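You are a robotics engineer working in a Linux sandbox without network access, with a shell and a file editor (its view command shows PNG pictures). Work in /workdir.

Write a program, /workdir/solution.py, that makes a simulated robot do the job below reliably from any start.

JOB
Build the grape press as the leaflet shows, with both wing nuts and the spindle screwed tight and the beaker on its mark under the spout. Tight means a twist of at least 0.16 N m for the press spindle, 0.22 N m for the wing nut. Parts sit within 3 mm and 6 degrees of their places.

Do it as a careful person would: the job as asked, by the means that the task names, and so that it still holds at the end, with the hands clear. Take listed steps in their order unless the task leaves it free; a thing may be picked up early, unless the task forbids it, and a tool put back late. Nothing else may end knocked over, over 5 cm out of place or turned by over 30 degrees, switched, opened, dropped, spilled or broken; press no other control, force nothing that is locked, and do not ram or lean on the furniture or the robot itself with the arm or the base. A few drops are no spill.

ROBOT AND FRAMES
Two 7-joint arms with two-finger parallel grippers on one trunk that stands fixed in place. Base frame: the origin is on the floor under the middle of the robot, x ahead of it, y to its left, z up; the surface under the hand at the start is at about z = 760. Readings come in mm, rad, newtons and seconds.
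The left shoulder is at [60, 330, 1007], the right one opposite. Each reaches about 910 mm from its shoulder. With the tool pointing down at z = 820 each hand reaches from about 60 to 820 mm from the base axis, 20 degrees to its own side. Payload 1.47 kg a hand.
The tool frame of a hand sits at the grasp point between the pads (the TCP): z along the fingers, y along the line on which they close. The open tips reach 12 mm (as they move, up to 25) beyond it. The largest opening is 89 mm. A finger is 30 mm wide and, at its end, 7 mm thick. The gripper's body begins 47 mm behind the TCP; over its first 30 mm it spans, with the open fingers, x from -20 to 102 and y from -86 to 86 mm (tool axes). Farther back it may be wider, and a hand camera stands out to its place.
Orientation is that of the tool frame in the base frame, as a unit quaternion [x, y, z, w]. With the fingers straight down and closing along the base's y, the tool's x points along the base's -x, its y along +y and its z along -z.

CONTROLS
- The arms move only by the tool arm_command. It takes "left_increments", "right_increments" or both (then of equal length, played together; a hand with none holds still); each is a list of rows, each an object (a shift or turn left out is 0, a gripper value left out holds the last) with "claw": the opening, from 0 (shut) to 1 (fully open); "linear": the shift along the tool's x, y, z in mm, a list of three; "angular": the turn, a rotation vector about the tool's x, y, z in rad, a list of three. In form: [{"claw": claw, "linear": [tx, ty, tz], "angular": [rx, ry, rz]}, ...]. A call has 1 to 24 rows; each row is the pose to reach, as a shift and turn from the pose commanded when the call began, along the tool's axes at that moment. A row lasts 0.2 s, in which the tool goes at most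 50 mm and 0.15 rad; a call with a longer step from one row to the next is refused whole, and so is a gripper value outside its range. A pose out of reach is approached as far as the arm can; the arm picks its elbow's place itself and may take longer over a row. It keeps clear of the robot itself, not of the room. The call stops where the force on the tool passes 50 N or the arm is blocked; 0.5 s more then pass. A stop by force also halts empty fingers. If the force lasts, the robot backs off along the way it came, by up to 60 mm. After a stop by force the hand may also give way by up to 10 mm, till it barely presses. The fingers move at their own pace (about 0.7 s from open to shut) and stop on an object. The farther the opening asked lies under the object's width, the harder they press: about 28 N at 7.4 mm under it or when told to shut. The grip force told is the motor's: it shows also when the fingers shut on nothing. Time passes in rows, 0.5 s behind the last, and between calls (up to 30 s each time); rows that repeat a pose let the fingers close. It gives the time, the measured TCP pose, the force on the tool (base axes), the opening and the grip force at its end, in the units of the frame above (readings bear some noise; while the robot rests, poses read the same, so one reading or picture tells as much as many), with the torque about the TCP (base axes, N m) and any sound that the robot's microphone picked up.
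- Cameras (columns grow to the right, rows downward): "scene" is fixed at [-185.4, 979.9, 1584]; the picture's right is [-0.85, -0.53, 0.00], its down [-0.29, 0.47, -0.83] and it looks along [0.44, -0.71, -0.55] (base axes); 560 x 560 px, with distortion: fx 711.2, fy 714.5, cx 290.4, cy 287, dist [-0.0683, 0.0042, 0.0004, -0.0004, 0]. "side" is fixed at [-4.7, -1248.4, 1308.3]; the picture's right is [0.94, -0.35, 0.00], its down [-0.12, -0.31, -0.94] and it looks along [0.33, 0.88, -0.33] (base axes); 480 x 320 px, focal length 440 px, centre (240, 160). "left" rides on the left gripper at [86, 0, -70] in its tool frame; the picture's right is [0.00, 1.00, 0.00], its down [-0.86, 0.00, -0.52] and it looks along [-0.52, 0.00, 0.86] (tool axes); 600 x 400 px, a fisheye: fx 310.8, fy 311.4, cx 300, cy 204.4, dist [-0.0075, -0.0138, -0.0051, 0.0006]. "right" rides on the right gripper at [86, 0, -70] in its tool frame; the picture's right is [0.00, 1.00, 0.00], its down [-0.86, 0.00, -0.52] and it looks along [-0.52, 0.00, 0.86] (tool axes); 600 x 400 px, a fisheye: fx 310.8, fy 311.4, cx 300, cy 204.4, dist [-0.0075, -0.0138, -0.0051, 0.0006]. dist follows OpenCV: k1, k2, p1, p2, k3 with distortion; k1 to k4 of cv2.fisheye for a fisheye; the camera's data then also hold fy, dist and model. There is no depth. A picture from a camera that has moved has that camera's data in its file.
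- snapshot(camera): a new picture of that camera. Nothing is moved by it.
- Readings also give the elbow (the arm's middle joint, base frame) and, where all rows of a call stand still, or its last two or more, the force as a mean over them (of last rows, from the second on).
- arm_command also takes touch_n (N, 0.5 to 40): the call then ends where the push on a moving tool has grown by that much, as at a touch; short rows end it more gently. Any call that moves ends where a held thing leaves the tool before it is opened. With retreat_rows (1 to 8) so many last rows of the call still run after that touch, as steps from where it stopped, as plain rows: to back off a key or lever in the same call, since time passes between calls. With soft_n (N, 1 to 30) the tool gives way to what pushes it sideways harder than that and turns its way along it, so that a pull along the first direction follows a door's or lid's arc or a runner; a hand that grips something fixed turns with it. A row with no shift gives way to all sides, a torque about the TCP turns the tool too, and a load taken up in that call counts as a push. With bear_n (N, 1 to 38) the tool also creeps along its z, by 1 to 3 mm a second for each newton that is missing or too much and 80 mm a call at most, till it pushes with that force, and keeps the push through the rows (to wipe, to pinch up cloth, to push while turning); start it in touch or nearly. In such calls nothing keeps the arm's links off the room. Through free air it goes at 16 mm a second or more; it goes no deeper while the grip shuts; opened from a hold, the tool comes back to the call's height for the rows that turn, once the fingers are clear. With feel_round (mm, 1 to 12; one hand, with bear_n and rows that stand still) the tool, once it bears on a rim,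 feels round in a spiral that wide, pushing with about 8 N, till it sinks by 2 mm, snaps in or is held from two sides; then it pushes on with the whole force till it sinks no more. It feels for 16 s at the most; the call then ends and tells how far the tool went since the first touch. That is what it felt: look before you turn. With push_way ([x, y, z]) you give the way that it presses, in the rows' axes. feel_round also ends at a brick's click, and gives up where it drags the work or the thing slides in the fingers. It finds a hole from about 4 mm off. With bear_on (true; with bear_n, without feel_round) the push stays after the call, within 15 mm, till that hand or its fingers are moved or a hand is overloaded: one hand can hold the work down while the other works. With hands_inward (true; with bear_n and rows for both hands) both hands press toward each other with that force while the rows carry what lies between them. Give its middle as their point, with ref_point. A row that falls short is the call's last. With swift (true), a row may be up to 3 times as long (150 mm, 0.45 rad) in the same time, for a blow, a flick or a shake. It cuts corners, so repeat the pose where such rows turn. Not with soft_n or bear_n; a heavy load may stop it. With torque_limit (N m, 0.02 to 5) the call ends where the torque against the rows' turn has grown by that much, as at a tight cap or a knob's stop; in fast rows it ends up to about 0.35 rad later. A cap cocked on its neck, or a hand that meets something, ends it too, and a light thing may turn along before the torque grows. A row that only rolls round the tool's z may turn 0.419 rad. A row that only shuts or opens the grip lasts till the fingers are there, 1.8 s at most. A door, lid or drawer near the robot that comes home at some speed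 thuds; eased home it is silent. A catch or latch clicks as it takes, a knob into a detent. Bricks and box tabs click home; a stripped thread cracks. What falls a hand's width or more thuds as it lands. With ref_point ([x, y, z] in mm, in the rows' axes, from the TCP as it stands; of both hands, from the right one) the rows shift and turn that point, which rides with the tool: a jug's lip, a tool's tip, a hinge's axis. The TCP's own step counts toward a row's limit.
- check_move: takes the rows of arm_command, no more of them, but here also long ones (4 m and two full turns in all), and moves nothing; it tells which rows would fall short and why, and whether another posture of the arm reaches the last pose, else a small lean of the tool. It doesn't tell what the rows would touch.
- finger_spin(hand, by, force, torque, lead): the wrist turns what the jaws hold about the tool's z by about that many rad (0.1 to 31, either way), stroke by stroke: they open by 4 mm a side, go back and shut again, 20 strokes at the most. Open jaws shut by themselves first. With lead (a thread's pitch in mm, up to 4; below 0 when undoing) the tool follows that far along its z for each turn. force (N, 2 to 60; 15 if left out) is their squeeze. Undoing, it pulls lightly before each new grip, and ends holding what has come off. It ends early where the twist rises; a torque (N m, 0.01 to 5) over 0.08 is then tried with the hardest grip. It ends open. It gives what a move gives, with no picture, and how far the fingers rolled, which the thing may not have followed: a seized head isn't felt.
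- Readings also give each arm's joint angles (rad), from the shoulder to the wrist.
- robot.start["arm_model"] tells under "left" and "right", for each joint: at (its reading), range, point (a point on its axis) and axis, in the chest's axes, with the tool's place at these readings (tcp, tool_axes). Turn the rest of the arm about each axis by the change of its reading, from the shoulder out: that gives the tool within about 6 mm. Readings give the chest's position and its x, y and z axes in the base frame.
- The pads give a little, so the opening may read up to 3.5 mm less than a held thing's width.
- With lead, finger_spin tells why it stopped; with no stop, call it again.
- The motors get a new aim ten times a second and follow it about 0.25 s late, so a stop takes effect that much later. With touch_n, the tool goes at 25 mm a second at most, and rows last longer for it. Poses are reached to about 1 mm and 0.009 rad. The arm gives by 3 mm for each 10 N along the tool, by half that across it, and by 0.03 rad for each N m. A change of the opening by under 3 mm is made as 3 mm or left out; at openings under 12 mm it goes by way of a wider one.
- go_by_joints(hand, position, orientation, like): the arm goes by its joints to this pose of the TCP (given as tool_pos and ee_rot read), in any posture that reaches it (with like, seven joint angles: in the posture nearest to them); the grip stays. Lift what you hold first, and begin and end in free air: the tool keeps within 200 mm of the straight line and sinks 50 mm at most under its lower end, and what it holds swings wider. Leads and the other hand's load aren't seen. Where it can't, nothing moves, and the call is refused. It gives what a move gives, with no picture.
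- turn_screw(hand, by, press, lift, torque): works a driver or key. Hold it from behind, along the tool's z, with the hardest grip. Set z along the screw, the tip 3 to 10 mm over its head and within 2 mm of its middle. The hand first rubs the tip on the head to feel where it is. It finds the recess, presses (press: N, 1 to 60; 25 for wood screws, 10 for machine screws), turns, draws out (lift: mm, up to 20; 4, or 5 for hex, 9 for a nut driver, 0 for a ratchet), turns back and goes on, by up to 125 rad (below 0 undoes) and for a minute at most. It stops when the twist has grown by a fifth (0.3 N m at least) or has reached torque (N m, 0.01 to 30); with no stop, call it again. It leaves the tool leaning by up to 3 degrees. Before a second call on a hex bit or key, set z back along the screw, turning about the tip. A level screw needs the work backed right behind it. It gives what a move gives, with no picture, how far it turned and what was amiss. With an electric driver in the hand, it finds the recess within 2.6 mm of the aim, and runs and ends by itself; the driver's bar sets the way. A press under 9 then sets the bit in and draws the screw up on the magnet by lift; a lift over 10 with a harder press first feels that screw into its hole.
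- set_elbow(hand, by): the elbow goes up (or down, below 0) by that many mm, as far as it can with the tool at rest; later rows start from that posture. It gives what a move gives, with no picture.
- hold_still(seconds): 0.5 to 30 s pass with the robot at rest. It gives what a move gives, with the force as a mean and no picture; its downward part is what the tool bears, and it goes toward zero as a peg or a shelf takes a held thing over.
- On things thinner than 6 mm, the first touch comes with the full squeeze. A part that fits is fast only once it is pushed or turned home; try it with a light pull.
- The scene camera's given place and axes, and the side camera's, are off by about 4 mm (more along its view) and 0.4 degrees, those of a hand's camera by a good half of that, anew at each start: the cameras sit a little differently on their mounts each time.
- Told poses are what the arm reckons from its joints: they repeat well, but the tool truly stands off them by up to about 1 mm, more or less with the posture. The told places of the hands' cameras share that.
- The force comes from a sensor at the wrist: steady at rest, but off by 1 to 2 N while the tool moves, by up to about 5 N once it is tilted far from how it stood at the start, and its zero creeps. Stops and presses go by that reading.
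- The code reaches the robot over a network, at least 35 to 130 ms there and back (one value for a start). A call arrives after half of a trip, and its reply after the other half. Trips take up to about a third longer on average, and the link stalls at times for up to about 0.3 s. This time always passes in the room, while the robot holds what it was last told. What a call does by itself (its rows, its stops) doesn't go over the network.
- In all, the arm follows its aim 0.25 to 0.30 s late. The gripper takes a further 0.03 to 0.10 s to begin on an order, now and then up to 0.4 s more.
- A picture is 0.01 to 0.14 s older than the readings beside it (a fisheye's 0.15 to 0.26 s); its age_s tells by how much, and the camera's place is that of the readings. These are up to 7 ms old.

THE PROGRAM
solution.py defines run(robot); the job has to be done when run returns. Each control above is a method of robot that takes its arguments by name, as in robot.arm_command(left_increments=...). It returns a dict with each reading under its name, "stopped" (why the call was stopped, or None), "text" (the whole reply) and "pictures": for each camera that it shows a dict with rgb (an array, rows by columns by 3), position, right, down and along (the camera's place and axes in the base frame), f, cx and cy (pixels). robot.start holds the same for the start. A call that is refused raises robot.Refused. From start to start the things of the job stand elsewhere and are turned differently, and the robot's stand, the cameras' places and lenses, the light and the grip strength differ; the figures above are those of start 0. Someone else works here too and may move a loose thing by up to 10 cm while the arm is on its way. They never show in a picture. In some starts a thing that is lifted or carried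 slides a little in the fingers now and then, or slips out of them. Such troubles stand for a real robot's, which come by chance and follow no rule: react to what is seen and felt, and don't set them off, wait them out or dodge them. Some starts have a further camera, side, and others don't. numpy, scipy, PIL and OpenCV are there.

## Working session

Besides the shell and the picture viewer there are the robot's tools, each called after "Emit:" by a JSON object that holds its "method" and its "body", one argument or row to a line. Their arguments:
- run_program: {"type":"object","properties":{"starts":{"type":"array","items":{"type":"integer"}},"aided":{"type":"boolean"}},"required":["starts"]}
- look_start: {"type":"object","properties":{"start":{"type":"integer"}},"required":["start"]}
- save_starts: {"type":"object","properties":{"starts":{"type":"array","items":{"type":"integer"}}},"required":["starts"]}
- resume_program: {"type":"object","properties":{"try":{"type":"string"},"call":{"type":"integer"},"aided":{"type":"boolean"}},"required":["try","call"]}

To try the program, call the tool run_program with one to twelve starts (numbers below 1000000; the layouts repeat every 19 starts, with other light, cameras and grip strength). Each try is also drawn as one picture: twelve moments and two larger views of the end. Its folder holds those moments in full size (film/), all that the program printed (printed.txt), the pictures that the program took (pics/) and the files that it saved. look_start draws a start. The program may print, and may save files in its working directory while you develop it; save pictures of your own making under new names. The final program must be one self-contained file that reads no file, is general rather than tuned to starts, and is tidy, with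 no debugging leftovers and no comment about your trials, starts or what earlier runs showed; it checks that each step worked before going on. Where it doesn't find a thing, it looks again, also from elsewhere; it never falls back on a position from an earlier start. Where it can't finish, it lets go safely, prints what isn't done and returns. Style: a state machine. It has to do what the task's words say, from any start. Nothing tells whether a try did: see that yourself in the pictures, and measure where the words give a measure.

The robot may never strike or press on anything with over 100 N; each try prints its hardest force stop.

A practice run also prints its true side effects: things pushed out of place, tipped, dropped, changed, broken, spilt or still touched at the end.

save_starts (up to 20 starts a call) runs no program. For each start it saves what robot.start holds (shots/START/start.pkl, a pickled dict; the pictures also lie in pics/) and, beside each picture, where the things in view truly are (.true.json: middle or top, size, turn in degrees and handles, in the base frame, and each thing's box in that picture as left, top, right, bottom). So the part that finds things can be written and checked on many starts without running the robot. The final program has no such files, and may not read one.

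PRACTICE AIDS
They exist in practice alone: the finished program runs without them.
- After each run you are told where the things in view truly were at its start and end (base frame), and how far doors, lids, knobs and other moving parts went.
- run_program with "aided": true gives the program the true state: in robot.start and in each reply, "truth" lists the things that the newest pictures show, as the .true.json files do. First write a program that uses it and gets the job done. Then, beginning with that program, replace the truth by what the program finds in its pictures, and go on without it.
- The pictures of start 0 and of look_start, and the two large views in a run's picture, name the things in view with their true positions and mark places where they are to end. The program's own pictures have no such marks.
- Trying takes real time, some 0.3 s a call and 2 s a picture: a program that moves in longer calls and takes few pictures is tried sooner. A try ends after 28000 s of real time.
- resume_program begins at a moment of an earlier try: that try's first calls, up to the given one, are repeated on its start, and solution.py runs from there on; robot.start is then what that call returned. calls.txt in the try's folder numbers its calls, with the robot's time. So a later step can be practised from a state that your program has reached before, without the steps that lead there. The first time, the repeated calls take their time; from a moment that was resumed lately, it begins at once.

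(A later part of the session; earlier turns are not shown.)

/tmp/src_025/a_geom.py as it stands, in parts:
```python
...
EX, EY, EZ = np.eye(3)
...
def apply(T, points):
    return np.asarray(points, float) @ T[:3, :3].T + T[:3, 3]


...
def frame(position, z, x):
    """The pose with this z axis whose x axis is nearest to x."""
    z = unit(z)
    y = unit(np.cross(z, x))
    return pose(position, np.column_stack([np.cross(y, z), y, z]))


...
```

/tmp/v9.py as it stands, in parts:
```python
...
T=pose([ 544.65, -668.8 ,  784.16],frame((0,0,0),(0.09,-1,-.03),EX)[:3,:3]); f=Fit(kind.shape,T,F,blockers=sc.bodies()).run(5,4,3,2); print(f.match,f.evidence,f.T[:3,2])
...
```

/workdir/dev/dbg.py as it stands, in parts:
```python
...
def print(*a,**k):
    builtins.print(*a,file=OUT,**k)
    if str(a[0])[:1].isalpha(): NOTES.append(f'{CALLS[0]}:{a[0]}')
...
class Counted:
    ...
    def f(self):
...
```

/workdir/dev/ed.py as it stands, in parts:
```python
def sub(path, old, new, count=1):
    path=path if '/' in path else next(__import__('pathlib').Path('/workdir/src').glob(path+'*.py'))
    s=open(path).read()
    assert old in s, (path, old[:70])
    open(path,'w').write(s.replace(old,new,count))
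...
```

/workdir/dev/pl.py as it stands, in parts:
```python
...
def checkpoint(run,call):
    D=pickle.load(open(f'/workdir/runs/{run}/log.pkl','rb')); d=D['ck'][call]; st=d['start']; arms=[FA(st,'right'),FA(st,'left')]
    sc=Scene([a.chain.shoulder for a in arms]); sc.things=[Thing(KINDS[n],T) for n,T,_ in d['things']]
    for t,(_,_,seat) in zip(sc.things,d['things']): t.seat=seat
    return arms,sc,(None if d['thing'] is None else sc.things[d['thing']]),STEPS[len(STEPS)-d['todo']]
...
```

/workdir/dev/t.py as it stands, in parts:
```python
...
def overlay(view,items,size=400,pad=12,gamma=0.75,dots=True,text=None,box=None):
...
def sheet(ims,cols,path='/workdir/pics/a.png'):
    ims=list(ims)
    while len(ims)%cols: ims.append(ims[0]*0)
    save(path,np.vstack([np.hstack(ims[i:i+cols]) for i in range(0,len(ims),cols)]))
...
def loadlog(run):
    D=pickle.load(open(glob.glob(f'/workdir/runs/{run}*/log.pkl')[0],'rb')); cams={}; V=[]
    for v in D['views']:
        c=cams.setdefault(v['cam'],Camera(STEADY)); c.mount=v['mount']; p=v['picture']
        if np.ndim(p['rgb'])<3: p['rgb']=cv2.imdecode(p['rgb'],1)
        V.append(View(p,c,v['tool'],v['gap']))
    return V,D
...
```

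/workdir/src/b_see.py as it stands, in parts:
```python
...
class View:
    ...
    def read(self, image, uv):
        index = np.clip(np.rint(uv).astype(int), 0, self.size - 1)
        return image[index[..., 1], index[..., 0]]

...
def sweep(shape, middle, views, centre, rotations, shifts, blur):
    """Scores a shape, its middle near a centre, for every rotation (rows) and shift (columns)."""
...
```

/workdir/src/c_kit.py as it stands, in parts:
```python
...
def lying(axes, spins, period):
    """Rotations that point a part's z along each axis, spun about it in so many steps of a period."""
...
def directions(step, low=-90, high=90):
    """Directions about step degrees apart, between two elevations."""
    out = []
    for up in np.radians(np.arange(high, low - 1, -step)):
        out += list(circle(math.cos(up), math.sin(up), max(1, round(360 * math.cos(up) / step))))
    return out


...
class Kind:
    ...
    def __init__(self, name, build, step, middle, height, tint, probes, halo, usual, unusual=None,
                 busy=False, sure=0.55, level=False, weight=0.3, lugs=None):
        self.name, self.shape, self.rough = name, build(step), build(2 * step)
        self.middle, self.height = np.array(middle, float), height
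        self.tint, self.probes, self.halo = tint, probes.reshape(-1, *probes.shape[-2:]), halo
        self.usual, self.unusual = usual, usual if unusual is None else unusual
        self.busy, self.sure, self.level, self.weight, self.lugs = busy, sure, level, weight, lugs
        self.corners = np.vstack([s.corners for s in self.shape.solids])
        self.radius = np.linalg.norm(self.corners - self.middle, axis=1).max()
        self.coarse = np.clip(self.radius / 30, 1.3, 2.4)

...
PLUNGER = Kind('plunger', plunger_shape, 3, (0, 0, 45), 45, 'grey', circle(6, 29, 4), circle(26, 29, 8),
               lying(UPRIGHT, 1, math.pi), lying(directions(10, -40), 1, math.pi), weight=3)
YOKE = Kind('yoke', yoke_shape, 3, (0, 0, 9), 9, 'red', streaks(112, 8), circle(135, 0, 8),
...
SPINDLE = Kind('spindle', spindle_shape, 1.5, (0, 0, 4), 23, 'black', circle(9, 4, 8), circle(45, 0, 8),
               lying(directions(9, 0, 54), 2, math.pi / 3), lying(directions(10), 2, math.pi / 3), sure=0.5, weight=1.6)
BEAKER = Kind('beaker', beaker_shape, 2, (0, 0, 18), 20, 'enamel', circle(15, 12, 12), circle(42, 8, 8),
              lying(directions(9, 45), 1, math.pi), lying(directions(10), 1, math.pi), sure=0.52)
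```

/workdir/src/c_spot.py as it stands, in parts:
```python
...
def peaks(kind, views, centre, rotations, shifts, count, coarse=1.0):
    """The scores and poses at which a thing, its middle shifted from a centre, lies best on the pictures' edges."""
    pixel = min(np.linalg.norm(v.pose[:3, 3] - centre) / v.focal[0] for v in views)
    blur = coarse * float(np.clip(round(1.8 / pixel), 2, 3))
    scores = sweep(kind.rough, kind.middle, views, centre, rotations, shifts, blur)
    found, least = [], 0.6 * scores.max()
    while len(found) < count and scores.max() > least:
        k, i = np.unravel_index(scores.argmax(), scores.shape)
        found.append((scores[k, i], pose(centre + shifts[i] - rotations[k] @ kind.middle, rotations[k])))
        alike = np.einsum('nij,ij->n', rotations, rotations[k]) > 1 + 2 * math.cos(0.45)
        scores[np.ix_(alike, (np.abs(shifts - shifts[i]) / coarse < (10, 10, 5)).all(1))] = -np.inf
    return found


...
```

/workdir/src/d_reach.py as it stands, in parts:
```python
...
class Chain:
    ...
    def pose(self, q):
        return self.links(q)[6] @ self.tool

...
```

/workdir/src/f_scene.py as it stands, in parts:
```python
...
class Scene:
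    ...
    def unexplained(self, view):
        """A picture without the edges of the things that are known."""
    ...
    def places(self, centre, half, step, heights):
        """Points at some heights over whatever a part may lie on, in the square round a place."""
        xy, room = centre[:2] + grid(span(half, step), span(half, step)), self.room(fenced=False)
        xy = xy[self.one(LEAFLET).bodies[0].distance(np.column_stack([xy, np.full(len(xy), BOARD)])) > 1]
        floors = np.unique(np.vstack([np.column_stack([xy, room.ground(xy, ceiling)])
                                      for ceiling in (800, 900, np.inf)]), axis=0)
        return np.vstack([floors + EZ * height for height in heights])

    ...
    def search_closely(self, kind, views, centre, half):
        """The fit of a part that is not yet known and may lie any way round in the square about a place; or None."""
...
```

```bash
cd /workdir; sed -n 230,470p src/j_job.py; cat dev/dbg.py
```

```text
    def grips(self):
        return self.carry.grip.least < self.arm.gap < self.carry.grip.width + 3

    def make_sure_of_hold(self):
        if not self.grips():
            raise Trouble('it has left the fingers')

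    def transport(self):
        self.pilot.travel(self.arm, self.carry.lower[-1], self.carry.q_place, None, self.thing, self.hold)
        return self.align

    def align(self):
        """Sees, in one picture, how the part sits in the fingers and where the press stands."""
        arm, thing, carry = self.arm, self.thing, self.carry
        self.make_sure_of_hold()
        view = arm.look()
        fit = fit_in_hand(thing.kind, self.hold, view)
        if fit.match > 0.25 and apart(inv(view.tool) @ fit.T, inv(carry.grip.T))[1] < 0.35:
            self.hold = inv(view.tool) @ fit.T
        elif carry.place.final:
            raise Trouble('it has shifted in the fingers')
        self.goal = carry.goal
        thing.move(view.tool @ self.hold)
        if carry.place.final:
            seat = inv(self.press) @ carry.goal
            self.track_press([view])
            self.goal = self.press @ seat
        return self.seat

    def seat(self):
        """Lowers the part into its place; where it lands on a rim, tries a little aside."""
        arm, place = self.arm, self.carry.place
        tool = self.goal @ inv(self.hold)
        arm.glide(shifted(tool, place.aside + EZ * (arm.aim[2, 3] - tool[2, 3])))
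        above = place.entry + 5
        for aside in FEELERS if place.entry else FEELERS[:1]:
            ways = [place.aside + EZ * above, place.aside + 1.5 * EZ, 4 * EZ] if place.aside.any() else [EZ * above]
            if arm.glide(*[shifted(tool, aside + way) for way in ways], touch_n=6):
                arm.trim()
            height = self.push_down(tool[2, 3], self.step.push if place.final else 5)
            self.make_sure_of_hold()
            if height < (min(0.7 * place.entry, 12) or 12):
                return self.release
            above = max(above, height + 4)
            arm.shift(EZ * (above - height), touch_n=20)
        raise Trouble('it does not go in')

    def push_down(self, bottom, force):
        """Pushes the held part down as long as it sinks. Gives how high it stays over its place."""
        arm, before = self.arm, np.inf
        while 1.0 < (height := arm.T[2, 3] - bottom) < before - 0.7:
            if before < np.inf:
                arm.aim = pose(arm.T[:3, 3], arm.aim[:3, :3])
            arm.feel(shifted(arm.aim, EZ * (bottom - 2.5 - arm.aim[2, 3])), force, 16)
            before = height
        return height

    def release(self):
        self.thing.move(self.arm.T @ self.hold)
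        self.near = self.thing.centre
        self.let_go(math.dist(self.carry.leave[0][:3, 3], self.carry.leave[-1][:3, 3]))
        if not self.carry.place.final:
            self.failed = []
            return self.find
        return self.check

    def let_go(self, back=50):
        self.hold = None
        self.arm.jaws(max(self.opening, self.arm.gap))
        self.arm.glide(self.arm.aim @ pose((0, 0, -back)), pace=20)

    def check(self):
        """Looks whether the part sits in its place."""
        thing, views = self.thing, [self.arm.look()]
        for last in (False, True):
            self.track_press(views)
            fit = self.scene.recognise(thing.kind, views, [thing.T], (1.5, 1.5, 1.5, 0.03, 0.03, 0.1), thing)
            if fit.match > 0.4 and self.step.fits(inv(self.press) @ fit.T):
                thing.move(fit.T)
                return self.seated
            views = last or self.pilot.look_at(thing.centre, 240, CLOSE_UP, self.arm)
        raise Trouble('it does not sit right')

    def track_press(self, views):
        """Follows the small shifts of the press."""
        fit = self.scene.fit_press(views, self.press, 2, self.thing)
        self.press_in_doubt = fit.match < 0.3
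        if self.press_in_doubt:
            raise Trouble('the press is not where it was')
        self.scene.move_press(fit.T)

    def seated(self):
        thing, step = self.thing, self.step
        thing.seat = step.nearest(inv(self.press) @ thing.T)
        thing.move(self.press @ thing.seat)
        return self.take_head if step.thread else self.step_done

    # -- screwing

    def take_head(self):
        """Brings the open hand down round the head of a nut or of the spindle."""
        thing, thread = self.thing, self.step.thread
        grip = downward((0, 0, thread.tips + finger_tip(thread.width)), 0)
        options = [(abs(arm.chain.roll(q) + 1.6) + 3 * arm.chain.strain(q) + (arm is not self.arm), arm, spin @ grip, q)
                   for arm in self.arms for spin in spins(round(2 * math.pi / thread.period))
                   for q in arm.chain.postures(thing.T @ pose(55 * EZ) @ spin @ grip)]
        if not options:
            raise Trouble('its head is out of reach')
        _, arm, grip, q = min(options, key=lambda option: option[0])
        self.arm, self.opening = arm, thread.sweep
        self.pilot.travel(arm, thing.T @ pose(55 * EZ) @ grip, q, self.opening)
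        view = arm.look()
        self.track_press([view])
        fit = self.scene.refit(thing, [view], (0.4, 0.4, 1, 0.01, 0.01, 0.1), 4, 3, 2, 2)
        if fit.match < 0.35:
            raise Trouble('its head is not where it was')
        tool = flat(*fit.T[:3, 3], yaw_of(fit.T)) @ grip
        arm.glide(shifted(tool, 30 * EZ))
        arm.trim()
        if not arm.feel(tool, 5):
            raise Trouble('the fingers met something')
        self.goal = shifted(tool, EZ * (self.step.seat[2, 3] - thread.sink - fit.T[2, 3]))
        return self.screw

    def screw(self):
        """Turns the head stroke by stroke, following the thread down, till the twist rises."""
        arm, thread = self.arm, self.step.thread
        tool, home = arm.aim, self.goal[2, 3]
        left = 2 * math.pi * ((tool[2, 3] - home) / thread.pitch + 3)
        end = thread.period * math.floor(5 / thread.period) / 2
        while left > 0:
            self.shut_on_head()
            stroke = end - arm.roll
            rolls = np.linspace(0, stroke, math.ceil(stroke / 0.22) + 1)[1:]
            sinks = np.minimum(rolls * thread.pitch / (2 * math.pi), tool[2, 3] - home)
            poses = [tool @ pose(EZ * (sink + 1), rot(EZ * roll)) for roll, sink in zip(rolls, sinks)]
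            if not arm.play(poses, torque_limit=0.13):
                arm.aim = flat(*tool[:2, 3], arm.T[2, 3], yaw_of(arm.aim) - yaw_of(tool)) @ pose(matrix=tool[:3, :3])
                return self.tighten
            left -= stroke
            tool = self.roll_back(poses[-1] @ pose(-EZ), 2 * end)
        raise Trouble('the thread does not take')

    def shut_on_head(self):
        self.arm.jaws(0)
        if abs(self.arm.gap - self.step.thread.width) > 4:
            raise Trouble('the fingers did not take its head')

    def roll_back(self, tool, angle):
        """Opens the fingers and turns them back round the head. Gives the tool's new pose."""
        self.arm.play([tool], self.opening)
        rolls = np.linspace(0, angle, math.ceil(angle / 0.4) + 1)[1:]
        if not self.arm.play([tool @ turn(-EZ * roll) for roll in rolls]):
            raise Trouble('the fingers met something')
        return self.arm.aim

    def tighten(self):
        """Turns on in small steps till the twist is well over what is asked."""
        arm, thread = self.arm, self.step.thread
        self.roll_back(arm.aim, thread.period * max(0, math.ceil((arm.roll - 1) / thread.period)))
        arm.rest()
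        idle, twists = arm.moment[2], [0, 0]
        self.shut_on_head()
        while np.mean(twists[-3:]) < thread.twist and twists[-1] < 1.7 * thread.twist:
            if arm.roll > 2.8:
                return self.screw_on
            arm.play([arm.aim @ turn(EZ * (0.05 if twists[-1] < 0.6 * thread.twist else 0.02))] * 3)
            twists.append(arm.moment[2] - idle)
        self.let_go(55)
        return self.check_home

    def screw_on(self):
        self.setbacks += 1
        if self.setbacks > SETBACKS:
            raise Trouble('it does not get tight')
        self.roll_back(self.arm.aim, math.pi)
        return self.screw

    def check_home(self):
        """Looks whether the tight part is all the way down."""
        thing, step, views = self.thing, self.step, [self.arm.look()]
        self.track_press(views)
        fit = self.scene.recognise(thing.kind, views, step.seatings(self.press), (0.4, 0.4, 2, 0.01, 0.01, 0.15), thing)
        print('    home', fit.match, fit.T[2, 3] - (step.seat[2, 3] - step.thread.sink))
        if fit.match < 0.35 or fit.T[2, 3] > step.seat[2, 3] - step.thread.sink + 2.5:
            raise Trouble('it is tight before it is down')
        thing.seat = step.nearest(inv(self.press) @ fit.T)
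        thing.move(self.press @ thing.seat)
        return self.step_done

    # -- when something goes wrong, and the end

    def recover(self):
        """Frees the hand, then takes a new look at the press and the part."""
        self.free_hand()
        if self.press_in_doubt or self.setbacks % 3 == 0:
            self.find_press_again()
        return self.find

    def find_press_again(self):
        views = self.pilot.look_at(apply(self.press, (0, 0, 850)), 340, CLOSE_UP)
        if len(views) < 2 or (fit := self.scene.search_press(views, self.thing)).match < 0.45:
            raise Trouble('the press is nowhere to be seen')
        self.scene.move_press(fit.T)
        self.press_in_doubt = False

    def free_hand(self):
        """Puts a held part back where it was taken from, and draws the hand away."""
        arm, carry = self.arm, self.carry
        if self.hold is not None and self.grips():
            if arm.aim[2, 3] < carry.lower[-1][2, 3] and apart(arm.aim, carry.lower[0])[0] < apart(arm.aim, carry.lift[0])[0]:
                arm.shift(EZ * (carry.lower[-1][2, 3] - arm.aim[2, 3]), touch_n=20)
            if math.dist(arm.aim[:2, 3], carry.lift[0][:2, 3]) > 8:
                self.pilot.travel(arm, carry.lift[-1], carry.q_pick, None, self.thing, self.hold)
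            arm.feel(carry.lift[0], 6, 30)
        elif self.hold is not None:
            self.near = np.array([*arm.T[:2, 3], BOARD])
        if self.hold is not None or self.scene.room().clearance(placed(load_balls(arm.gap), arm.T), BERTH) < BERTH:
            self.let_go()

    def give_up(self):
        self.free_hand()
        return self.finish

    def finish(self):
        for arm in self.arms:
            with contextlib.suppress(Trouble, self.robot.Refused):
                self.pilot.park(arm)
        return self.report

    def report(self):
        if self.todo:
            print('Not done:', ', '.join(step.kind.name for step in self.todo))
        else:
            print('The grape press is built.')


def run(robot):
    Job(robot).run()


# ---- DEBUG
import pickle, time, os, glob
np.set_printoptions(suppress=True,precision=2,linewidth=200,legacy='1.25')
TRUTH=[None]; SAMPLES=[]; COLLECT=False; LOG=[]; TRACE=[]; FITS=[]; CALLS=[0]; NOW=[0.0]; CK={}
import builtins
OUT=open('log.txt','w',buffering=1); NOTES=[]
def print(*a,**k):
    builtins.print(*a,file=OUT,**k)
    if str(a[0])[:1].isalpha(): NOTES.append(f'{CALLS[0]}:{a[0]}')
def show(T): return np.r_[T[:3,3],np.degrees([yaw_of(T),tilt_of(T)])].round(1)
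def diff(A,B): return np.r_[A[:3,3]-B[:3,3],np.degrees(rotvec(A@inv(B)))].round(1)
_vinit=View.__init__
def _vi(self,picture,camera,tool,gap):
    _vinit(self,picture,camera,tool,gap); self.n=len(LOG)
    LOG.append(dict(picture=dict(picture,rgb=cv2.imencode('.png',np.asarray(picture['rgb']))[1]),tool=tool,gap=gap,camera=camera,call=CALLS[0],truth=TRUTH[0]))
View.__init__=_vi
def note(tag,fit,T0,name=''):
    FITS.append((tag,name,[v.n for v in fit.views],T0,fit.T))
    print(f'    {tag} {name} v{[v.n for v in fit.views]} m{fit.match:.2f} e{fit.evidence:.0f} d{diff(fit.T,T0)}')
def wrapm(cls,name,f):
    old=getattr(cls,name); setattr(cls,name,lambda self,*a,**k:f(old,self,*a,**k))
def _refit(old,self,thing,*a,**k):
    f=old(self,thing,*a,**k)
    if len(f.views)==1: note('refit',f,thing.T,thing.kind.name)
    return f
wrapm(Scene,'refit',_refit)
def _rec(old,self,kind,views,poses,*a,**k):
    f=old(self,kind,views,poses,*a,**k); note('rec',f,min(poses,key=lambda T:np.dot(apart(T,f.T),(1,20))),kind.name); return f
wrapm(Scene,'recognise',_rec)
def _fp(old,self,views,T,*a,**k):
    f=old(self,views,T,*a,**k); note('press',f,T,'press base')
    if k.get('camera'): print('    mount',diff(k['camera'].mount,MOUNT),show(f.T))
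    return f
wrapm(Scene,'fit_press',_fp)
def _sc(old,self,kind,views,*a):
    t=time.process_time(); f=old(self,kind,views,*a)
    if f: FITS.append(('closely',kind.name,[v.n for v in views],f.T,f.T))
    print(f'    closely {kind.name} v{[v.n for v in views]} {time.process_time()-t:.1f}s',f and (round(f.match,2),round(f.evidence),apply(f.T,kind.middle).round(1),f.T[:3,2].round(2))); return f
wrapm(Scene,'search_closely',_sc)
def _rv(old,self,views):
    b={t:t.T for t in self.things}; g=old(self,views)
    for t in g: print('    gone',t.kind.name,t.centre.round(0))
    for t in b:
        if t.kind.level and t.T is not b[t]: print('    tray moved',diff(t.T,b[t]))
    return g
wrapm(Scene,'review',_rv)
def _search(old,self,kind,views,*a,**k):
    t=time.process_time(); r=old(self,kind,views,*a,**k)
    for x in r: FITS.append(('search',kind.name,[v.n for v in views],x.T,x.T))
    print(f'    search {kind.name} v{[v.n for v in views]} {k} {time.process_time()-t:.1f}s',[(x.centre.round(1),x.T[:3,2].round(2),round(math.degrees(yaw_of(x.T)))) for x in r]); return r
wrapm(Scene,'search',_search)
_fih=fit_in_hand
def fit_in_hand(kind,hold,view):
    f=_fih(kind,hold,view); FITS.append(('hand',kind.name,[view.n],view.tool@hold,f.T))
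    H=inv(view.tool)@f.T; print(f'    hand {kind.name} v{view.n} m{f.match:.2f} d{diff(H,hold)}'); return f
def _take(old,self,reply,*a):
    r=old(self,reply,*a); NOW[0]=reply['time']
    extra=[l[:150] for l in self.text.split('\n') if l and not l.startswith(('left_','right_','chest','time')) and 'allow a turn' not in l and 'as much as was asked' not in l and 'amount asked' not in l]
    if extra and CALLS[0]: print('    !',CALLS[0],extra)
    return r
wrapm(Arm,'take',_take)
def _feel(old,self,target,*a):
    r=old(self,target,*a); print(f'    feel {"free" if r else "touch"} {diff(self.T,target)[:3]} F{self.force}'); return r
wrapm(Arm,'feel',_feel)
def _play(old,self,poses,gap=None,**k):
    r=old(self,poses,gap,**k)
    if 'torque_limit' in k: print(f'    stroke {r} z{self.T[2,3]:.1f} roll {self.roll:.2f} F{self.force} M{self.moment[2]:.2f} gap{self.gap}')
    elif len(poses)==3 and poses[0] is poses[1]: print(f'{self.moment[2]:.2f}',end=' ')
    elif gap==0: print(f'    shut {self.gap} F{self.force}')
    return r
wrapm(Arm,'play',_play)
class Counted:
    def __init__(s,robot): s.r=robot; s.Refused=robot.Refused; s.start=robot.start
    def __getattr__(s,n):
        if n.startswith('__') or n=='r': raise AttributeError(n)
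        f=getattr(s.r,n)
        def g(**k):
            CALLS[0]+=1
            try: r=f(**k)
            except s.Refused as e:
                print('    refused',CALLS[0],n,str(e)[:80]); TRACE.append((CALLS[0],n,k,None)); raise
            if n=='snapshot': TRUTH[0]=r.get('truth')
            TRACE.append((CALLS[0],n,{a:(b[-1],len(b)) if a.endswith('increments') else b for a,b in k.items()},{a:b for a,b in r.items() if a not in('pictures','truth','text')})); return r
        return g
KINDS={k.name:k for k in (PRESS,LEAFLET,RACK,MAT,STAVE,YOKE,PLUNGER,SPINDLE,RING,HOOP,BEAKER,NUT)}
def freeze(job,state):
    th=job.scene.things
    return dict(state=state,things=[(t.kind.name,t.T,t.seat) for t in th],thing=th.index(job.thing) if job.thing in th else None,
                todo=len(job.todo),arm=job.arm.name,near=job.near,opening=job.opening,goal=job.goal,phase=job.pilot.phase,active=[a.name for a in job.pilot.active],
                arms={a.name:(a.camera.mount.copy(),a.aim) for a in job.arms},start={k:job.robot.start[k] for k in ('arm_model','chest position','chest axes')})
def thaw(job,d):
    job.scene.things[:]=[Thing(KINDS[n],T) for n,T,_ in d['things']]
    for t,(_,_,seat) in zip(job.scene.things,d['things']): t.seat=seat
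    job.thing=None if d['thing'] is None else job.scene.things[d['thing']]
    job.todo=STEPS[len(STEPS)-d['todo']:]; by={a.name:a for a in job.arms}
    job.arm=by[d['arm']]; job.near,job.opening,job.goal,job.pilot.phase=d['near'],d['opening'],d['goal'],d['phase']; job.pilot.active=[by[n] for n in d['active']]
    for n,(m,aim) in d['arms'].items(): by[n].camera=Camera(STEADY); by[n].camera.mount=m; by[n].aim=aim
STATES='shove survey_anew find_press_again find_press survey_mat survey_rack next_step find plan approach grasp transport align seat release check seated take_head screw tighten screw_on check_home recover give_up finish'.split()
def trace(name):
    old=getattr(Job,name)
    def f(self):
        if name=='next_step' and STOP is not None and len(STEPS)-len(self.todo)>=STOP: return None
        if name in('survey_mat','survey_rack','next_step','find','plan','take_head','check'): CK[CALLS[0]]=freeze(self,name)
        print(f'[{CALLS[0]} t{NOW[0]:.0f} r{time.time()-T0:.0f}] {name}',f'=== {len(STEPS)-len(self.todo)} {self.step.kind.name}' if name=='next_step' else '')
        r=old(self)
        if name=='plan' and r==self.approach:
            c=self.carry; print('    %s w%.0f c%.2f/%.2f %.0f>%.0f'%(c.arm.name,c.grip.width,c.cost,c.grip.cost,np.degrees(lean(c.thing.T@c.grip.T)),np.degrees(lean(c.goal@c.grip.T))),'final' if c.place.final else 'PERCH',c.thing.centre.round(0))
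        if name=='check' and self.thing: print('    off',diff(inv(self.press)@self.thing.T,self.step.nearest(inv(self.press)@self.thing.T)))
        return r
    f.__name__=name; setattr(Job,name,f)
for _n in STATES:
    if hasattr(Job,_n): trace(_n)
def judge(robot,job):
    tr={}
    for cam in ('scene','right','left'):
        for t in robot.snapshot(camera=cam).get('truth',[]): tr[t['name'],tuple(t['centre'])]=t
    tr=list(tr.values()); b=[t for t in tr if t['name']=='grape press base'][0]
    a=math.radians(b['yaw']+90); a=a+np.clip(yaw_of(job.press)-a,-.0087,.0087)
    c=[np.array(b['centre'][:2])+30*np.array([math.cos(a),math.sin(a)])]
    st=[t['centre'][:2] for t in tr if 'stave' in t['name']]
    if len(st)==10 and math.dist(np.mean(st,0),c[0])<2: c+=[np.mean(st,0)]*2
    P=flat(*np.mean(c,0),0,a); out=[]; worst=0
    for t in tr:
        p=apply(inv(P),t['centre']); n=t['name'].split()[-1]
        if n=='stave': worst=max(worst,min(math.dist(p,apply(s.seat,(0,0,38))) for s in STEPS[:10]))
        elif n!='base':
            g=dict(hoop=(0,0,842),ring=(0,0,887.5),plunger=(0,0,872),yoke=(0,0,941),beaker=(-118,0,790)).get(n)
            if g: d=p-g; out.append('%s %.1f,%.1f,%.1f'%(n,*d)+(' %.0fd'%wrap(t['yaw']-b['yaw'],180) if n in('hoop','ring') else ''))
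    print(f'TRUE staves({len(st)}) {worst:.1f}; '+'; '.join(sorted(out)))
DROP=None; DROPPED=set(); RNG=[None]
def _tr(old,self):
    n=len(STEPS)-len(self.todo); rng=RNG[0]
    if DROP and n not in DROPPED:
        DROPPED.add(n)
        if rng.random()<DROP.get(self.step.kind.name,0):
            arm,c=self.arm,self.carry; u=rng.random()
            (first,start),*stops=self.pilot.route(arm,c.lower[-1],c.q_place,load_balls(arm.gap,self.thing.kind,self.hold),self.scene.room(self.thing))
            if u<0.35: arm.glide(between(arm.aim,first,0.3+0.7*rng.random()))
            elif u<0.85 and np.abs(stops[0][1]-start)[:6].max()<1.5: arm.glide(first); arm.swing(start+(stops[0][1]-start)*rng.random())
            else: old(self)
            print('DROP',self.step.kind.name,'u%.2f'%u,apply(inv(self.press),arm.T[:3,3]).round(0)); arm.jaws(arm.gap+6); arm.jaws(0)
            if not self.grips(): raise Trouble('injected')
    return old(self)
def _gu(old,self):
    if not DROP or len(self.todo)<2 or self.step.kind is YOKE: return old(self)
    print('SKIPPED',self.step.kind.name)
    with contextlib.suppress(Trouble): self.free_hand()
    if self.thing in self.scene.things: self.thing.seat=inv(self.press)@self.thing.T
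    return self.step_done
def named(name,f):
    old=getattr(Job,name)
    def g(self): return f(old,self)
    g.__name__=name; setattr(Job,name,g)
LYING=[]
def _rc(old,self):
    if not COLLECT: return old(self)
    kind=self.step.kind; self.setbacks=0
    with contextlib.suppress(Trouble): self.free_hand()
    self.hold=None
    if self.thing in self.scene.things: self.scene.things.remove(self.thing)
    self.robot.snapshot(camera='scene'); tr=list(TRUTH[0]); A=self.pilot.look_at(self.near,200+kind.radius,CLOSE_UP); B=[]; aim=None
    for v in A: tr+=LOG[v.n]['truth']
    new=[t for t in tr if t['name'].split()[-1]==kind.name.split()[-1] and all(math.dist(t['centre'],c)>14 for c in LYING+[x.centre for x in self.scene.things if x.kind is kind])]
    if new and new[0]['centre'][2]>700:
        LYING.append(new[0]['centre']); aim=np.array([*(new[0]['centre'][:2]+RNG[0].uniform(-70,70,2)),BOARD]); B=self.pilot.look_at(aim,200+kind.radius,CLOSE_UP)
    print('SAMPLE',kind.name,new and new[0]['centre'],self.near.round(0))
    SAMPLES.append(dict(kind=kind.name,near=self.near,A=[v.n for v in A],aim=aim,B=[v.n for v in B],true=new and new[0],ck=freeze(self,'find')))
    return self.step_done
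named('recover',_rc); named('transport',_tr); named('give_up',_gu)
RESUME=None; STOP=None; T0=time.time()
def run(robot):
    robot=Counted(robot); state=None
    if RESUME:
        d=pickle.load(open(f'/workdir/runs/{RESUME[0]}/log.pkl','rb'))['ck'][RESUME[1]]; CALLS[0]=RESUME[1]
        robot.start={**robot.start,**d['start']}
        if 'left_tool_pos' not in robot.start: robot.start={**robot.r.hold_still(seconds=0.5),**d['start']}; CALLS[0]+=1
    job=Job(robot); RNG[0]=np.random.default_rng(int(np.asarray(robot.r.start['pictures']['scene']['rgb']).sum()) if 'scene' in robot.r.start.get('pictures',{}) else 1)
    if RESUME: thaw(job,d); state=getattr(job,d['state'])
    try:
        job.run(state)
        if 'truth' in robot.start: judge(robot,job)
    finally:
        pickle.dump(dict(views=[dict(v,camera=None,mount=v['camera'].mount,cam=id(v['camera'])) for v in LOG],fits=FITS,ck=CK,trace=TRACE,samples=SAMPLES),open('log.pkl','wb'))
        print(f'END calls {CALLS[0]} t{NOW[0]:.0f} real {time.time()-T0:.0f} cpu {time.process_time():.0f} left {len(job.todo)}'); builtins.print(' | '.join([n[:40] for n in NOTES[:-3] if 'SKIP' in n]+NOTES[-3:]))
```

```bash
cd /workdir; cat /tmp/v9.py; cat /tmp/v1.py; cat dev/ds.py; cat dev/ed.py; cat dev/t.py; cat dev/pl.py; cat dev/drops.py; ls runs | tail -30
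```

```text
exec(open('/workdir/dev/pl.py').read())
V,D=loadlog('026_start80'); arms,sc,th,step=checkpoint('026_start80',976); sc.things.remove(th)
F=[sc.unexplained(v) for v in V[128:131]]; kind=BEAKER; c=np.array([546,-687,783.])
P=sc.places(np.array([540,-620,770.]),140,2.8*kind.coarse,np.arange(18,40,6.5))
cells=np.floor(P / (60, 60, 120) - (0, 0, 0.3)) @ (1, 1e3, 1e6); S=[]
for cell in np.unique(cells):
    here=P[cells==cell]; ce=here.mean(0); seeing=[v for v in F if v.within(v.project(ce))]
    if len(seeing)>1: S+=[(s,math.dist(apply(T,kind.middle),c),T[:3,2].round(1),len(seeing)) for s,T in peaks(kind,seeing,ce,kind.unusual,here-ce,3,kind.coarse)]
for s in sorted(S,key=lambda s:-s[0])[:12]: print(s)
T=pose([ 544.65, -668.8 ,  784.16],frame((0,0,0),(0.09,-1,-.03),EX)[:3,:3]); f=Fit(kind.shape,T,F,blockers=sc.bodies()).run(5,4,3,2); print(f.match,f.evidence,f.T[:3,2])
for b in (2,3,4): print(b,sweep(kind.rough,kind.middle,F,apply(f.T,kind.middle),np.array([f.T[:3,:3],f.T[:3,:3]@rot(EX*math.pi)]),np.zeros((1,3)),b).ravel())
exec(open('/workdir/dev/ds.py').read())
N=[n for p in sys.argv[1].split(',') for n in names(p)]
if len(sys.argv)>2: N=N[int(sys.argv[2])::2]
for name in N:
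    s,sc,kind,A,B=sample(name)
    if usual_place(s): continue
    views,c=(B,s['aim']) if len(B)>1 else (A,s['near'])
    t=time.time(); g=sc.review(views); t1=time.time()-t; f=sc.search_closely(kind,views,c,140)
    print(name,[x.kind.name for x in g],f and '%.0f %.2f/%.0f'%(error(s,kind,f.T),f.match,f.evidence),'%.0f/%.0fs'%(t1,time.time()-t),end='; ',flush=True)
exec(open('/workdir/dev/pl.py').read())
def sample(path):
    s=pickle.load(open(path if '/' in path else f'/tmp/ds/{path}.pkl','rb')); d=s['ck']; st=d['start']
    sh=[apply(pose(st['chest position']),st['arm_model'][n]['point'][0]) for n in('right','left')]
    sc=Scene(sh); sc.things=[Thing(KINDS[n],T) for n,T,_ in d['things']]
    for t,(_,_,seat) in zip(sc.things,d['things']): t.seat=seat
    def views(vs):
        out=[]
        for v in vs:
            cam=Camera(STEADY); cam.mount=v['mount']; out.append(View(dict(v['picture'],rgb=cv2.imdecode(v['picture']['rgb'],1)),cam,v['tool'],v['gap']))
        return out
    return s,sc,KINDS[s['kind']],views(s['A']),views(s['B'])
def boxmid(kind,T): return apply(T,(kind.corners.min(0)+kind.corners.max(0))/2)
def error(s,kind,T):
    c=[t for t in s['truth'] if t['name'].split()[-1]==kind.name.split()[-1]]
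    return min([math.dist(t['centre'],boxmid(kind,T)) for t in c],default=np.nan)
def names(pat): return [os.path.basename(p)[:-4] for p in sorted(glob.glob(f'/tmp/ds/{pat}.pkl'))]
def usual_place(s): 
    t=s['true']; return bool(t) and t['tilt']<6 and (s['kind']!='stave' or abs(t['centre'][2]-808)<1)
def sub(path, old, new, count=1):
    path=path if '/' in path else next(__import__('pathlib').Path('/workdir/src').glob(path+'*.py'))
    s=open(path).read()
    assert old in s, (path, old[:70])
    open(path,'w').write(s.replace(old,new,count))
def cut(path, start, end, new):
    path=next(__import__('pathlib').Path('/workdir/src').glob(path+'*.py'))
    s=open(path).read(); i=s.index(start); j=s.index(end,i) if end else len(s)
    open(path,'w').write(s[:i]+new+s[j:])
import glob,pickle,sys,time
sys.path.insert(0,'/workdir/dev')
import os
for _f in sorted(glob.glob('/workdir/src/*.py')): exec(compile(open(_f).read(),_f,'exec'))
np.set_printoptions(suppress=True,precision=2,linewidth=200)
def save(path,rgb): cv2.imwrite(path,cv2.cvtColor(np.ascontiguousarray(rgb),cv2.COLOR_RGB2BGR))
def survey(s,told=False):
    f=glob.glob(f'/workdir/runs/00[67]_start{s}/e.pkl')[0]
    L=pickle.load(open(f,'rb')); cams={'l':Camera(),'r':Camera()}; V={}
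    for tag,p,tp,tR,gap in L[2:-1]:
        tool=pose(tp,tR)
        if told: tool=frame(p['position'],p['along'],p['right'])@inv(MOUNT)
        V[tag]=View(p,cams['l' if tag[0] in 'ls' else 'r'],tool,gap)
    return V,cams,L[-1][1]
def overlay(view,items,size=400,pad=12,gamma=0.75,dots=True,text=None,box=None):
    pts=[]
    for shape,T in items:
        rows=shape.seen_from(apply(inv(T),view.pose[:3,3])); pts.append(view.project(apply(T,rows[:,:3])))
    uv=np.vstack(pts) if pts else np.zeros((0,2))
    if box is None:
        lo=np.clip(uv.min(0)-pad,0,[560,360]); hi=np.clip(uv.max(0)+pad,40,[600,400])
    else: lo,hi=np.array(box[:2],float),np.array(box[2:],float)
    s=size/max(hi-lo); mid=(lo+hi)/2
    A=np.array([[s,0,size/2-s*mid[0]],[0,s,size/2-s*mid[1]]])
    im=cv2.warpAffine((255*(view.rgb/255.)**gamma).astype(np.uint8),A,(size,size),flags=cv2.INTER_CUBIC)
    if dots:
        for u in uv@A[:,:2].T+A[:,2]: cv2.circle(im,tuple(int(x) for x in np.round(u*8)),7,(0,255,255),-1,cv2.LINE_AA,3)
    if text: cv2.putText(im,text,(4,16),0,0.5,(255,255,255),1,cv2.LINE_AA)
    return im
def sheet(ims,cols,path='/workdir/pics/a.png'):
    ims=list(ims)
    while len(ims)%cols: ims.append(ims[0]*0)
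    save(path,np.vstack([np.hstack(ims[i:i+cols]) for i in range(0,len(ims),cols)]))
def show(T): return np.r_[T[:3,3],np.degrees([yaw_of(T),tilt_of(T)])]
def loadlog(run):
    D=pickle.load(open(glob.glob(f'/workdir/runs/{run}*/log.pkl')[0],'rb')); cams={}; V=[]
    for v in D['views']:
        c=cams.setdefault(v['cam'],Camera(STEADY)); c.mount=v['mount']; p=v['picture']
        if np.ndim(p['rgb'])<3: p['rgb']=cv2.imdecode(p['rgb'],1)
        V.append(View(p,c,v['tool'],v['gap']))
    return V,D
def diff(A,B): return np.r_[A[:3,3]-B[:3,3],np.degrees(rotvec(A@inv(B)))]
from scipy.optimize import least_squares
def pfit(build,par,free,sets,reaches=(4,3,2,2,1.5),blockers=None,fitpose=True):
    """sets: list of [T, views]; shape parameters shared"""
    par=dict(par)
    for reach in reaches:
        sh=build(par); E=sh.edges
        J=np.array([(build(dict(par,**{k:par[k]+1e-3})).edges[:,:3]-E[:,:3])/1e-3 for k in free]).reshape(len(free),len(E),3)
        A=[];b=[];w=[]; n=len(free)+6*len(sets)
        for j,(T,views) in enumerate(sets):
            for v in views:
                eye=apply(inv(T),v.pose[:3,3]); idx=np.nonzero(sh.facing(eye))[0]
                for s in sh.solids: idx=idx[~s.hides(E[idx,:3],eye)]
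                idx=idx[v.shows(apply(T,E[idx,:3]),blockers[j] if blockers else ())]
                if not len(idx): continue
                P=apply(T,E[idx,:3]); W=E[idx,3:6]@T[:3,:3].T; uv=v.project(P); al=unit(v.project(P+W)-uv)
                off,cl=v.nearest_edges(uv,al,reach); N=np.cross(unit(P-v.pose[:3,3]),W); ln=np.linalg.norm(N,axis=1); N=unit(N)
                N=N*((v.project(P+N)-uv)*al[:,::-1]*(-1,1)).sum(1)[:,None]
                r=np.zeros((len(P),n)); r[:,:len(free)]=np.einsum('knj,nj->nk',J[:,idx]@T[:3,:3].T,N)
                if fitpose: r[:,len(free)+6*j:len(free)+6*j+6]=np.hstack([N,np.cross(P-T[:3,3],N)/20])
                A.append(r);b.append(off);w.append(cl*ln)
        A=np.vstack(A);b=np.concatenate(b);w=np.concatenate(w);x=np.zeros(n)
        for i in range(5):
            t=w/(1+((A@x-b)/(0.15+reach/5))**2); x=np.linalg.solve(A.T@(A*t[:,None])+np.eye(n)*1.0,A.T@(b*t))
        for k,d in zip(free,x): par[k]+=d
        for j,s in enumerate(sets): s[0]=nudged(s[0],x[len(free)+6*j:len(free)+6*j+6]*[1,1,1,.05,.05,.05],s[0][:3,3])
    print({k:round(float(par[k]),2) for k in free},'med',np.median(np.abs(A@x-b)[w>0.2]).round(2))
    return par
def calib(s):
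    V,cams,tr=survey(s,True); b=[t for t in tr if t['name']=='grape press base'][0]
    a=math.radians(b['yaw']+90); T0=flat(b['centre'][0]+30*math.cos(a),b['centre'][1]+30*math.sin(a),0,a)
    f=Fit(PRESS.shape,T0,[V[k] for k in('p0','p1','p2','r0','r1')],(5,5,.5,1e-3,1e-3,.1),camera=cams['r']).run(5,4,3,2,2,1.5)
    g=Fit(PRESS.shape,f.T,[V[k] for k in('l0','l1','s0','s1')],(1,1,.3,1e-3,1e-3,.003),camera=cams['l']).run(6,5,4,3,2,2,1.5)
    return V,f.T,tr
np.set_printoptions(legacy='1.25')
exec(open('/workdir/dev/t.py').read())
class FA:
    def __init__(s,st,name):
        s.name=name; chest=pose(st['chest position'],np.array(st['chest axes']).T); s.chain=Chain(st['arm_model'][name],chest)
KINDS={k.name:k for k in (PRESS,LEAFLET,RACK,MAT,STAVE,YOKE,PLUNGER,SPINDLE,RING,HOOP,BEAKER,NUT)}
def scene(s):
    st=pickle.load(open(f'/workdir/shots/{s%19}/start.pkl','rb')); arms=[FA(st,'right'),FA(st,'left')]
    sc=Scene([a.chain.shoulder for a in arms]); sc.things=[Thing(KINDS[n],T) for n,T in pickle.load(open(f'/tmp/scene{s}.pkl','rb'))]
    return arms,sc,sc.one(PRESS).T
def upto(sc,P,kind):
    for step in STEPS:
        if step.kind is kind: return step
        th=sc.one(step.kind)
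        if th: th.move(P@step.seat); th.seat=step.seat
def why(arms,sc,th,place,n=25):
    pl=Planner(arms,sc,th); seen={}
    for base,pinch,k,goal in pl.options(place):
        key=(PINCHES[th.kind].index(pinch),k); r=seen.setdefault(key,dict(low=round(np.degrees(lean(th.T@pinch.T@Pinch.TURNS[k]))),high=round(np.degrees(lean(goal@pinch.T@Pinch.TURNS[k]))),best=-99,pick=0,own=0,goal=0,ikp=set(),ikg=set(),ways=0,post=0))
        for g in pinch.grips(k):
            gap=g.width+SLACK; c=pl.clearance(pl.room,th.T@g.T,gap); r['best']=round(max(r['best'],c),1)
            if c<1: continue
            r['pick']+=1
            if pl.clearance(pl.own,g.T,gap)<1: continue
            r['own']+=1
            if pl.clearance(pl.room,goal@g.T,gap)<1: continue
            r['goal']+=1
            r['ikp']|={a.name[0] for a in arms if pl.postures(a,th.T@g.T)}; r['ikg']|={a.name[0] for a in arms if pl.postures(a,goal@g.T)}
            if r['ways']<3:
                h=pl.ways(g,th.T,np.zeros(3)); t=pl.ways(g,goal,place.aside); r['w']=(bool(h),bool(t)); r['ways']+=bool(h and t)
                if h and t: r['p']=[(bool(pl.posture(a,*h)),bool(pl.posture(a,*t[::-1]))) for a in arms]
            break
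    for k,r in list(seen.items())[:n]: print(k,r)
def checkpoint(run,call):
    D=pickle.load(open(f'/workdir/runs/{run}/log.pkl','rb')); d=D['ck'][call]; st=d['start']; arms=[FA(st,'right'),FA(st,'left')]
    sc=Scene([a.chain.shoulder for a in arms]); sc.things=[Thing(KINDS[n],T) for n,T,_ in d['things']]
    for t,(_,_,seat) in zip(sc.things,d['things']): t.seat=seat
    return arms,sc,(None if d['thing'] is None else sc.things[d['thing']]),STEPS[len(STEPS)-d['todo']]
def tell(c): return c and '%s w%.0f c%.2f/%.2f %.0f>%.0f %s tip z %.1f'%(c.arm.name,c.grip.width,c.cost,c.grip.cost,np.degrees(lean(c.thing.T@c.grip.T)),np.degrees(lean(c.goal@c.grip.T)),'final' if c.place.final else 'PERCH',apply(c.thing.T@c.grip.T,EZ*finger_tip(c.grip.width))[2])
import re,glob,sys,itertools
for d in sorted(glob.glob(f'/workdir/runs/{sys.argv[1]}*')):
    out=[]; cur=None; call=0
    for l in open(d+'/log.txt'):
        m=re.match(r'\[(\d+) ',l)
        if m: call=int(m.group(1))
        if '===' in l: cur=[f'{call}',l.split('===')[1].strip()]; out.append(cur)
        elif cur is None: continue
        elif l.startswith('DROP'): cur.append('DROP'+re.sub(r'[ .]+',',',l[l.index('['):].strip()))
        elif l.startswith('SKIP'): cur.append('SKIP')
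        elif re.match(r'[a-z]',l) and ': ' in l: cur.append('!'+l.split(', ')[1].split(':')[0]+':'+l.split(': ')[1].strip().replace('the ','').replace('it is ','')[:16])
        elif m and l.split()[3] in('shove','survey_anew'): cur.append(l.split()[3])
        elif re.match(r'    (left|right) w',l): w=l.split(); cur.append(f'{call}{w[0][0]}{w[1]}{w[4][0]}')
    print(d[-2:],'last',call)
    for c in out:
        if any(x[0] in '!DS' for x in c): print('   ',' '.join(k+(f'*{n}' if (n:=len(list(g)))>1 else '') for k,g in itertools.groupby(c))[:int(sys.argv[2]) if len(sys.argv)>2 else 330])
024_start59
024_start60
024_start61
024_start62
024_start63
024_start64
024_start65
024_start66
024_start67
024_start68
025_start70
025_start71
025_start72
025_start73
025_start74
025_start75
025_start76
025_start77
025_start78
025_start79
026_start70
026_start80
026_start81
026_start82
026_start83
026_start84
026_start85
026_start86
026_start87
026_start88
```

```bash
cd /workdir; cp -r src /tmp/src_026; cat > /tmp/e1.py <<'EOF'
exec(open('/workdir/dev/ed.py').read())
sub('c_spot',"""        alike = np.einsum('nij,ij->n', rotations, rotations[k]) > 1 + 2 * math.cos(0.45)
""","""        alike = np.einsum('nij,ij->n', rotations, rotations[k]) > 1 + 2 * math.cos(0.45)
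        alike |= kind.turned & (rotations[:, :, 2] @ rotations[k, :, 2] > math.cos(0.6))
""")
sub('c_kit',"busy=False, sure=0.55, level=False, weight=0.3, lugs=None):","busy=False, sure=0.55, level=False, weight=0.3, lugs=None, turned=False):")
sub('c_kit',"""        self.busy, self.sure, self.level, self.weight, self.lugs = busy, sure, level, weight, lugs
""","""        self.busy, self.sure, self.level, self.weight, self.lugs, self.turned = busy, sure, level, weight, lugs, turned
""")
sub('c_kit',"lying(directions(10, -40), 1, math.pi), weight=3)","lying(directions(10, -40), 1, math.pi), weight=3, turned=True)")
sub('c_kit',"lying(directions(10), 2, math.pi / 3), sure=0.5, weight=1.6)","lying(directions(10), 2, math.pi / 3),\n               sure=0.5, weight=1.6, turned=True)")
sub('c_kit',"lying(directions(10), 1, math.pi), sure=0.52)","lying(directions(10), 1, math.pi), sure=0.52, turned=True)")
EOF
python3 /tmp/e1.py; OPENBLAS_NUM_THREADS=1 timeout -s INT 300 python3 /tmp/v9.py; cat > /tmp/v10.py <<'EOF'
exec(open('/workdir/dev/pl.py').read())
V,D=loadlog('026_start80'); arms,sc,th,step=checkpoint('026_start80',976); sc.things.remove(th)
t=time.time(); f=sc.search_closely(BEAKER,V[128:131],np.array([540,-620,770.]),140); print(f and (f.match,f.evidence,apply(f.T,BEAKER.middle),f.T[:3,2]),time.time()-t)
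EOF
OPENBLAS_NUM_THREADS=1 timeout -s INT 300 python3 /tmp/v10.py; ls /tmp/ds | sed 's/_.*//' | sort | uniq -c
```

```text
(101.98026, 5.594997765861913, array([-0.1,  0.2,  1. ]), 3)
(93.09566, 2.4655222570481867, array([-0.1,  0.2,  1. ]), 3)
(77.03879, 3.5334402499546993, array([0.5, 0. , 0.9]), 3)
(45.967407, 65.09900460068494, array([-0. ,  1. , -0.2]), 3)
(45.543045, 68.55403708024784, array([-0. ,  1. , -0.2]), 3)
(37.080765, 71.53577286924349, array([-0. ,  1. , -0.2]), 3)
(36.67746, 79.27675069022442, array([-0. ,  1. , -0.2]), 3)
(34.863503, 70.2864652689264, array([ 0.1,  1. , -0.2]), 3)
(34.494156, 66.6637082676924, array([ 0.1,  1. , -0.2]), 3)
(31.55071, 12.311360607179013, array([0.2, 0.3, 0.9]), 3)
(29.600498, 12.614277624977175, array([0.1, 0.2, 1. ]), 3)
(29.226984, 9.99225700229931, array([0.2, 0.3, 0.9]), 3)
0.9055019706751273 301.15448819579103 [ 0.08 -1.   -0.03]
2 [63.31 59.75]
3 [62.4  75.59]
4 [59.61 79.65]
None 6.82828426361084
     10 71
     12 72
      4 73
     11 74
     14 75
     12 76
     11 77
     13 78
     14 79
```

```bash
cd /workdir; cat > /tmp/v11.py <<'EOF'
exec(open('/workdir/dev/pl.py').read())
V,D=loadlog('026_start80'); arms,sc,th,step=checkpoint('026_start80',976); sc.things.remove(th)
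F=[sc.unexplained(v) for v in V[128:131]]; kind=BEAKER; c=np.array([546,-687,783.])
P=sc.places(np.array([540,-620,770.]),140,2.8*kind.coarse,np.arange(18,40,6.5))
here=P[np.linalg.norm((P-c)[:,:2],axis=1)<15]; ce=here.mean(0)
pixel = min(np.linalg.norm(v.pose[:3, 3] - ce) / v.focal[0] for v in F); print(pixel,kind.coarse,kind.radius,np.unique(here[:,2]))
for blur in (1.5,2,2.6,3.3):
    S=sweep(kind.rough,kind.middle,F,ce,kind.unusual,here-ce,blur); s=S.max(1); ax=kind.unusual[:,:,2]
    print(blur,[(round(float(s[k])),ax[k].round(1).tolist()) for k in np.argsort(-s)[:2]],'true',s[ax@(0.08,-1,-.03)>0.97].max(),'flip',s[ax@(0.08,-1,-.03)<-0.97].max(), 'rank',(s>s[np.abs(ax@(0.08,-1,-.03))>0.97].max()).sum())
T=pose([ 544.65, -668.8 ,  784.16],frame((0,0,0),(0.09,-1,-.03),EX)[:3,:3])
S=sweep(kind.rough,kind.middle,F,ce,kind.unusual,here-ce,2.6); k,i=np.unravel_index(S.argmax(),S.shape); U=pose(here[i]-kind.unusual[k]@kind.middle,kind.unusual[k])
sheet([overlay(v,[(kind.shape,X)],300,25) for X in (T,U) for v in V[128:131]],3)
EOF
OPENBLAS_NUM_THREADS=1 timeout -s INT 300 python3 /tmp/v11.py
```

```text
0.6388833985421888 1.3 30.000000000000004 [778.  784.5 791.  797.5]
1.5 [(32, [-0.0, 1.0, 0.2]), (30, [-0.0, -1.0, 0.0])] true 30.215895 flip 31.97694 rank 0
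2 [(49, [-0.0, 1.0, 0.2]), (48, [0.1, 0.2, 1.0])] true 37.265186 flip 48.69757 rank 0
2.6 [(69, [0.0, 0.0, 1.0]), (68, [0.1, -0.2, 1.0])] true 44.887657 flip 58.351223 rank 10
3.3 [(89, [0.0, 0.0, 1.0]), (88, [0.1, 0.2, 1.0])] true 52.255665 flip 64.76576 rank 23
```

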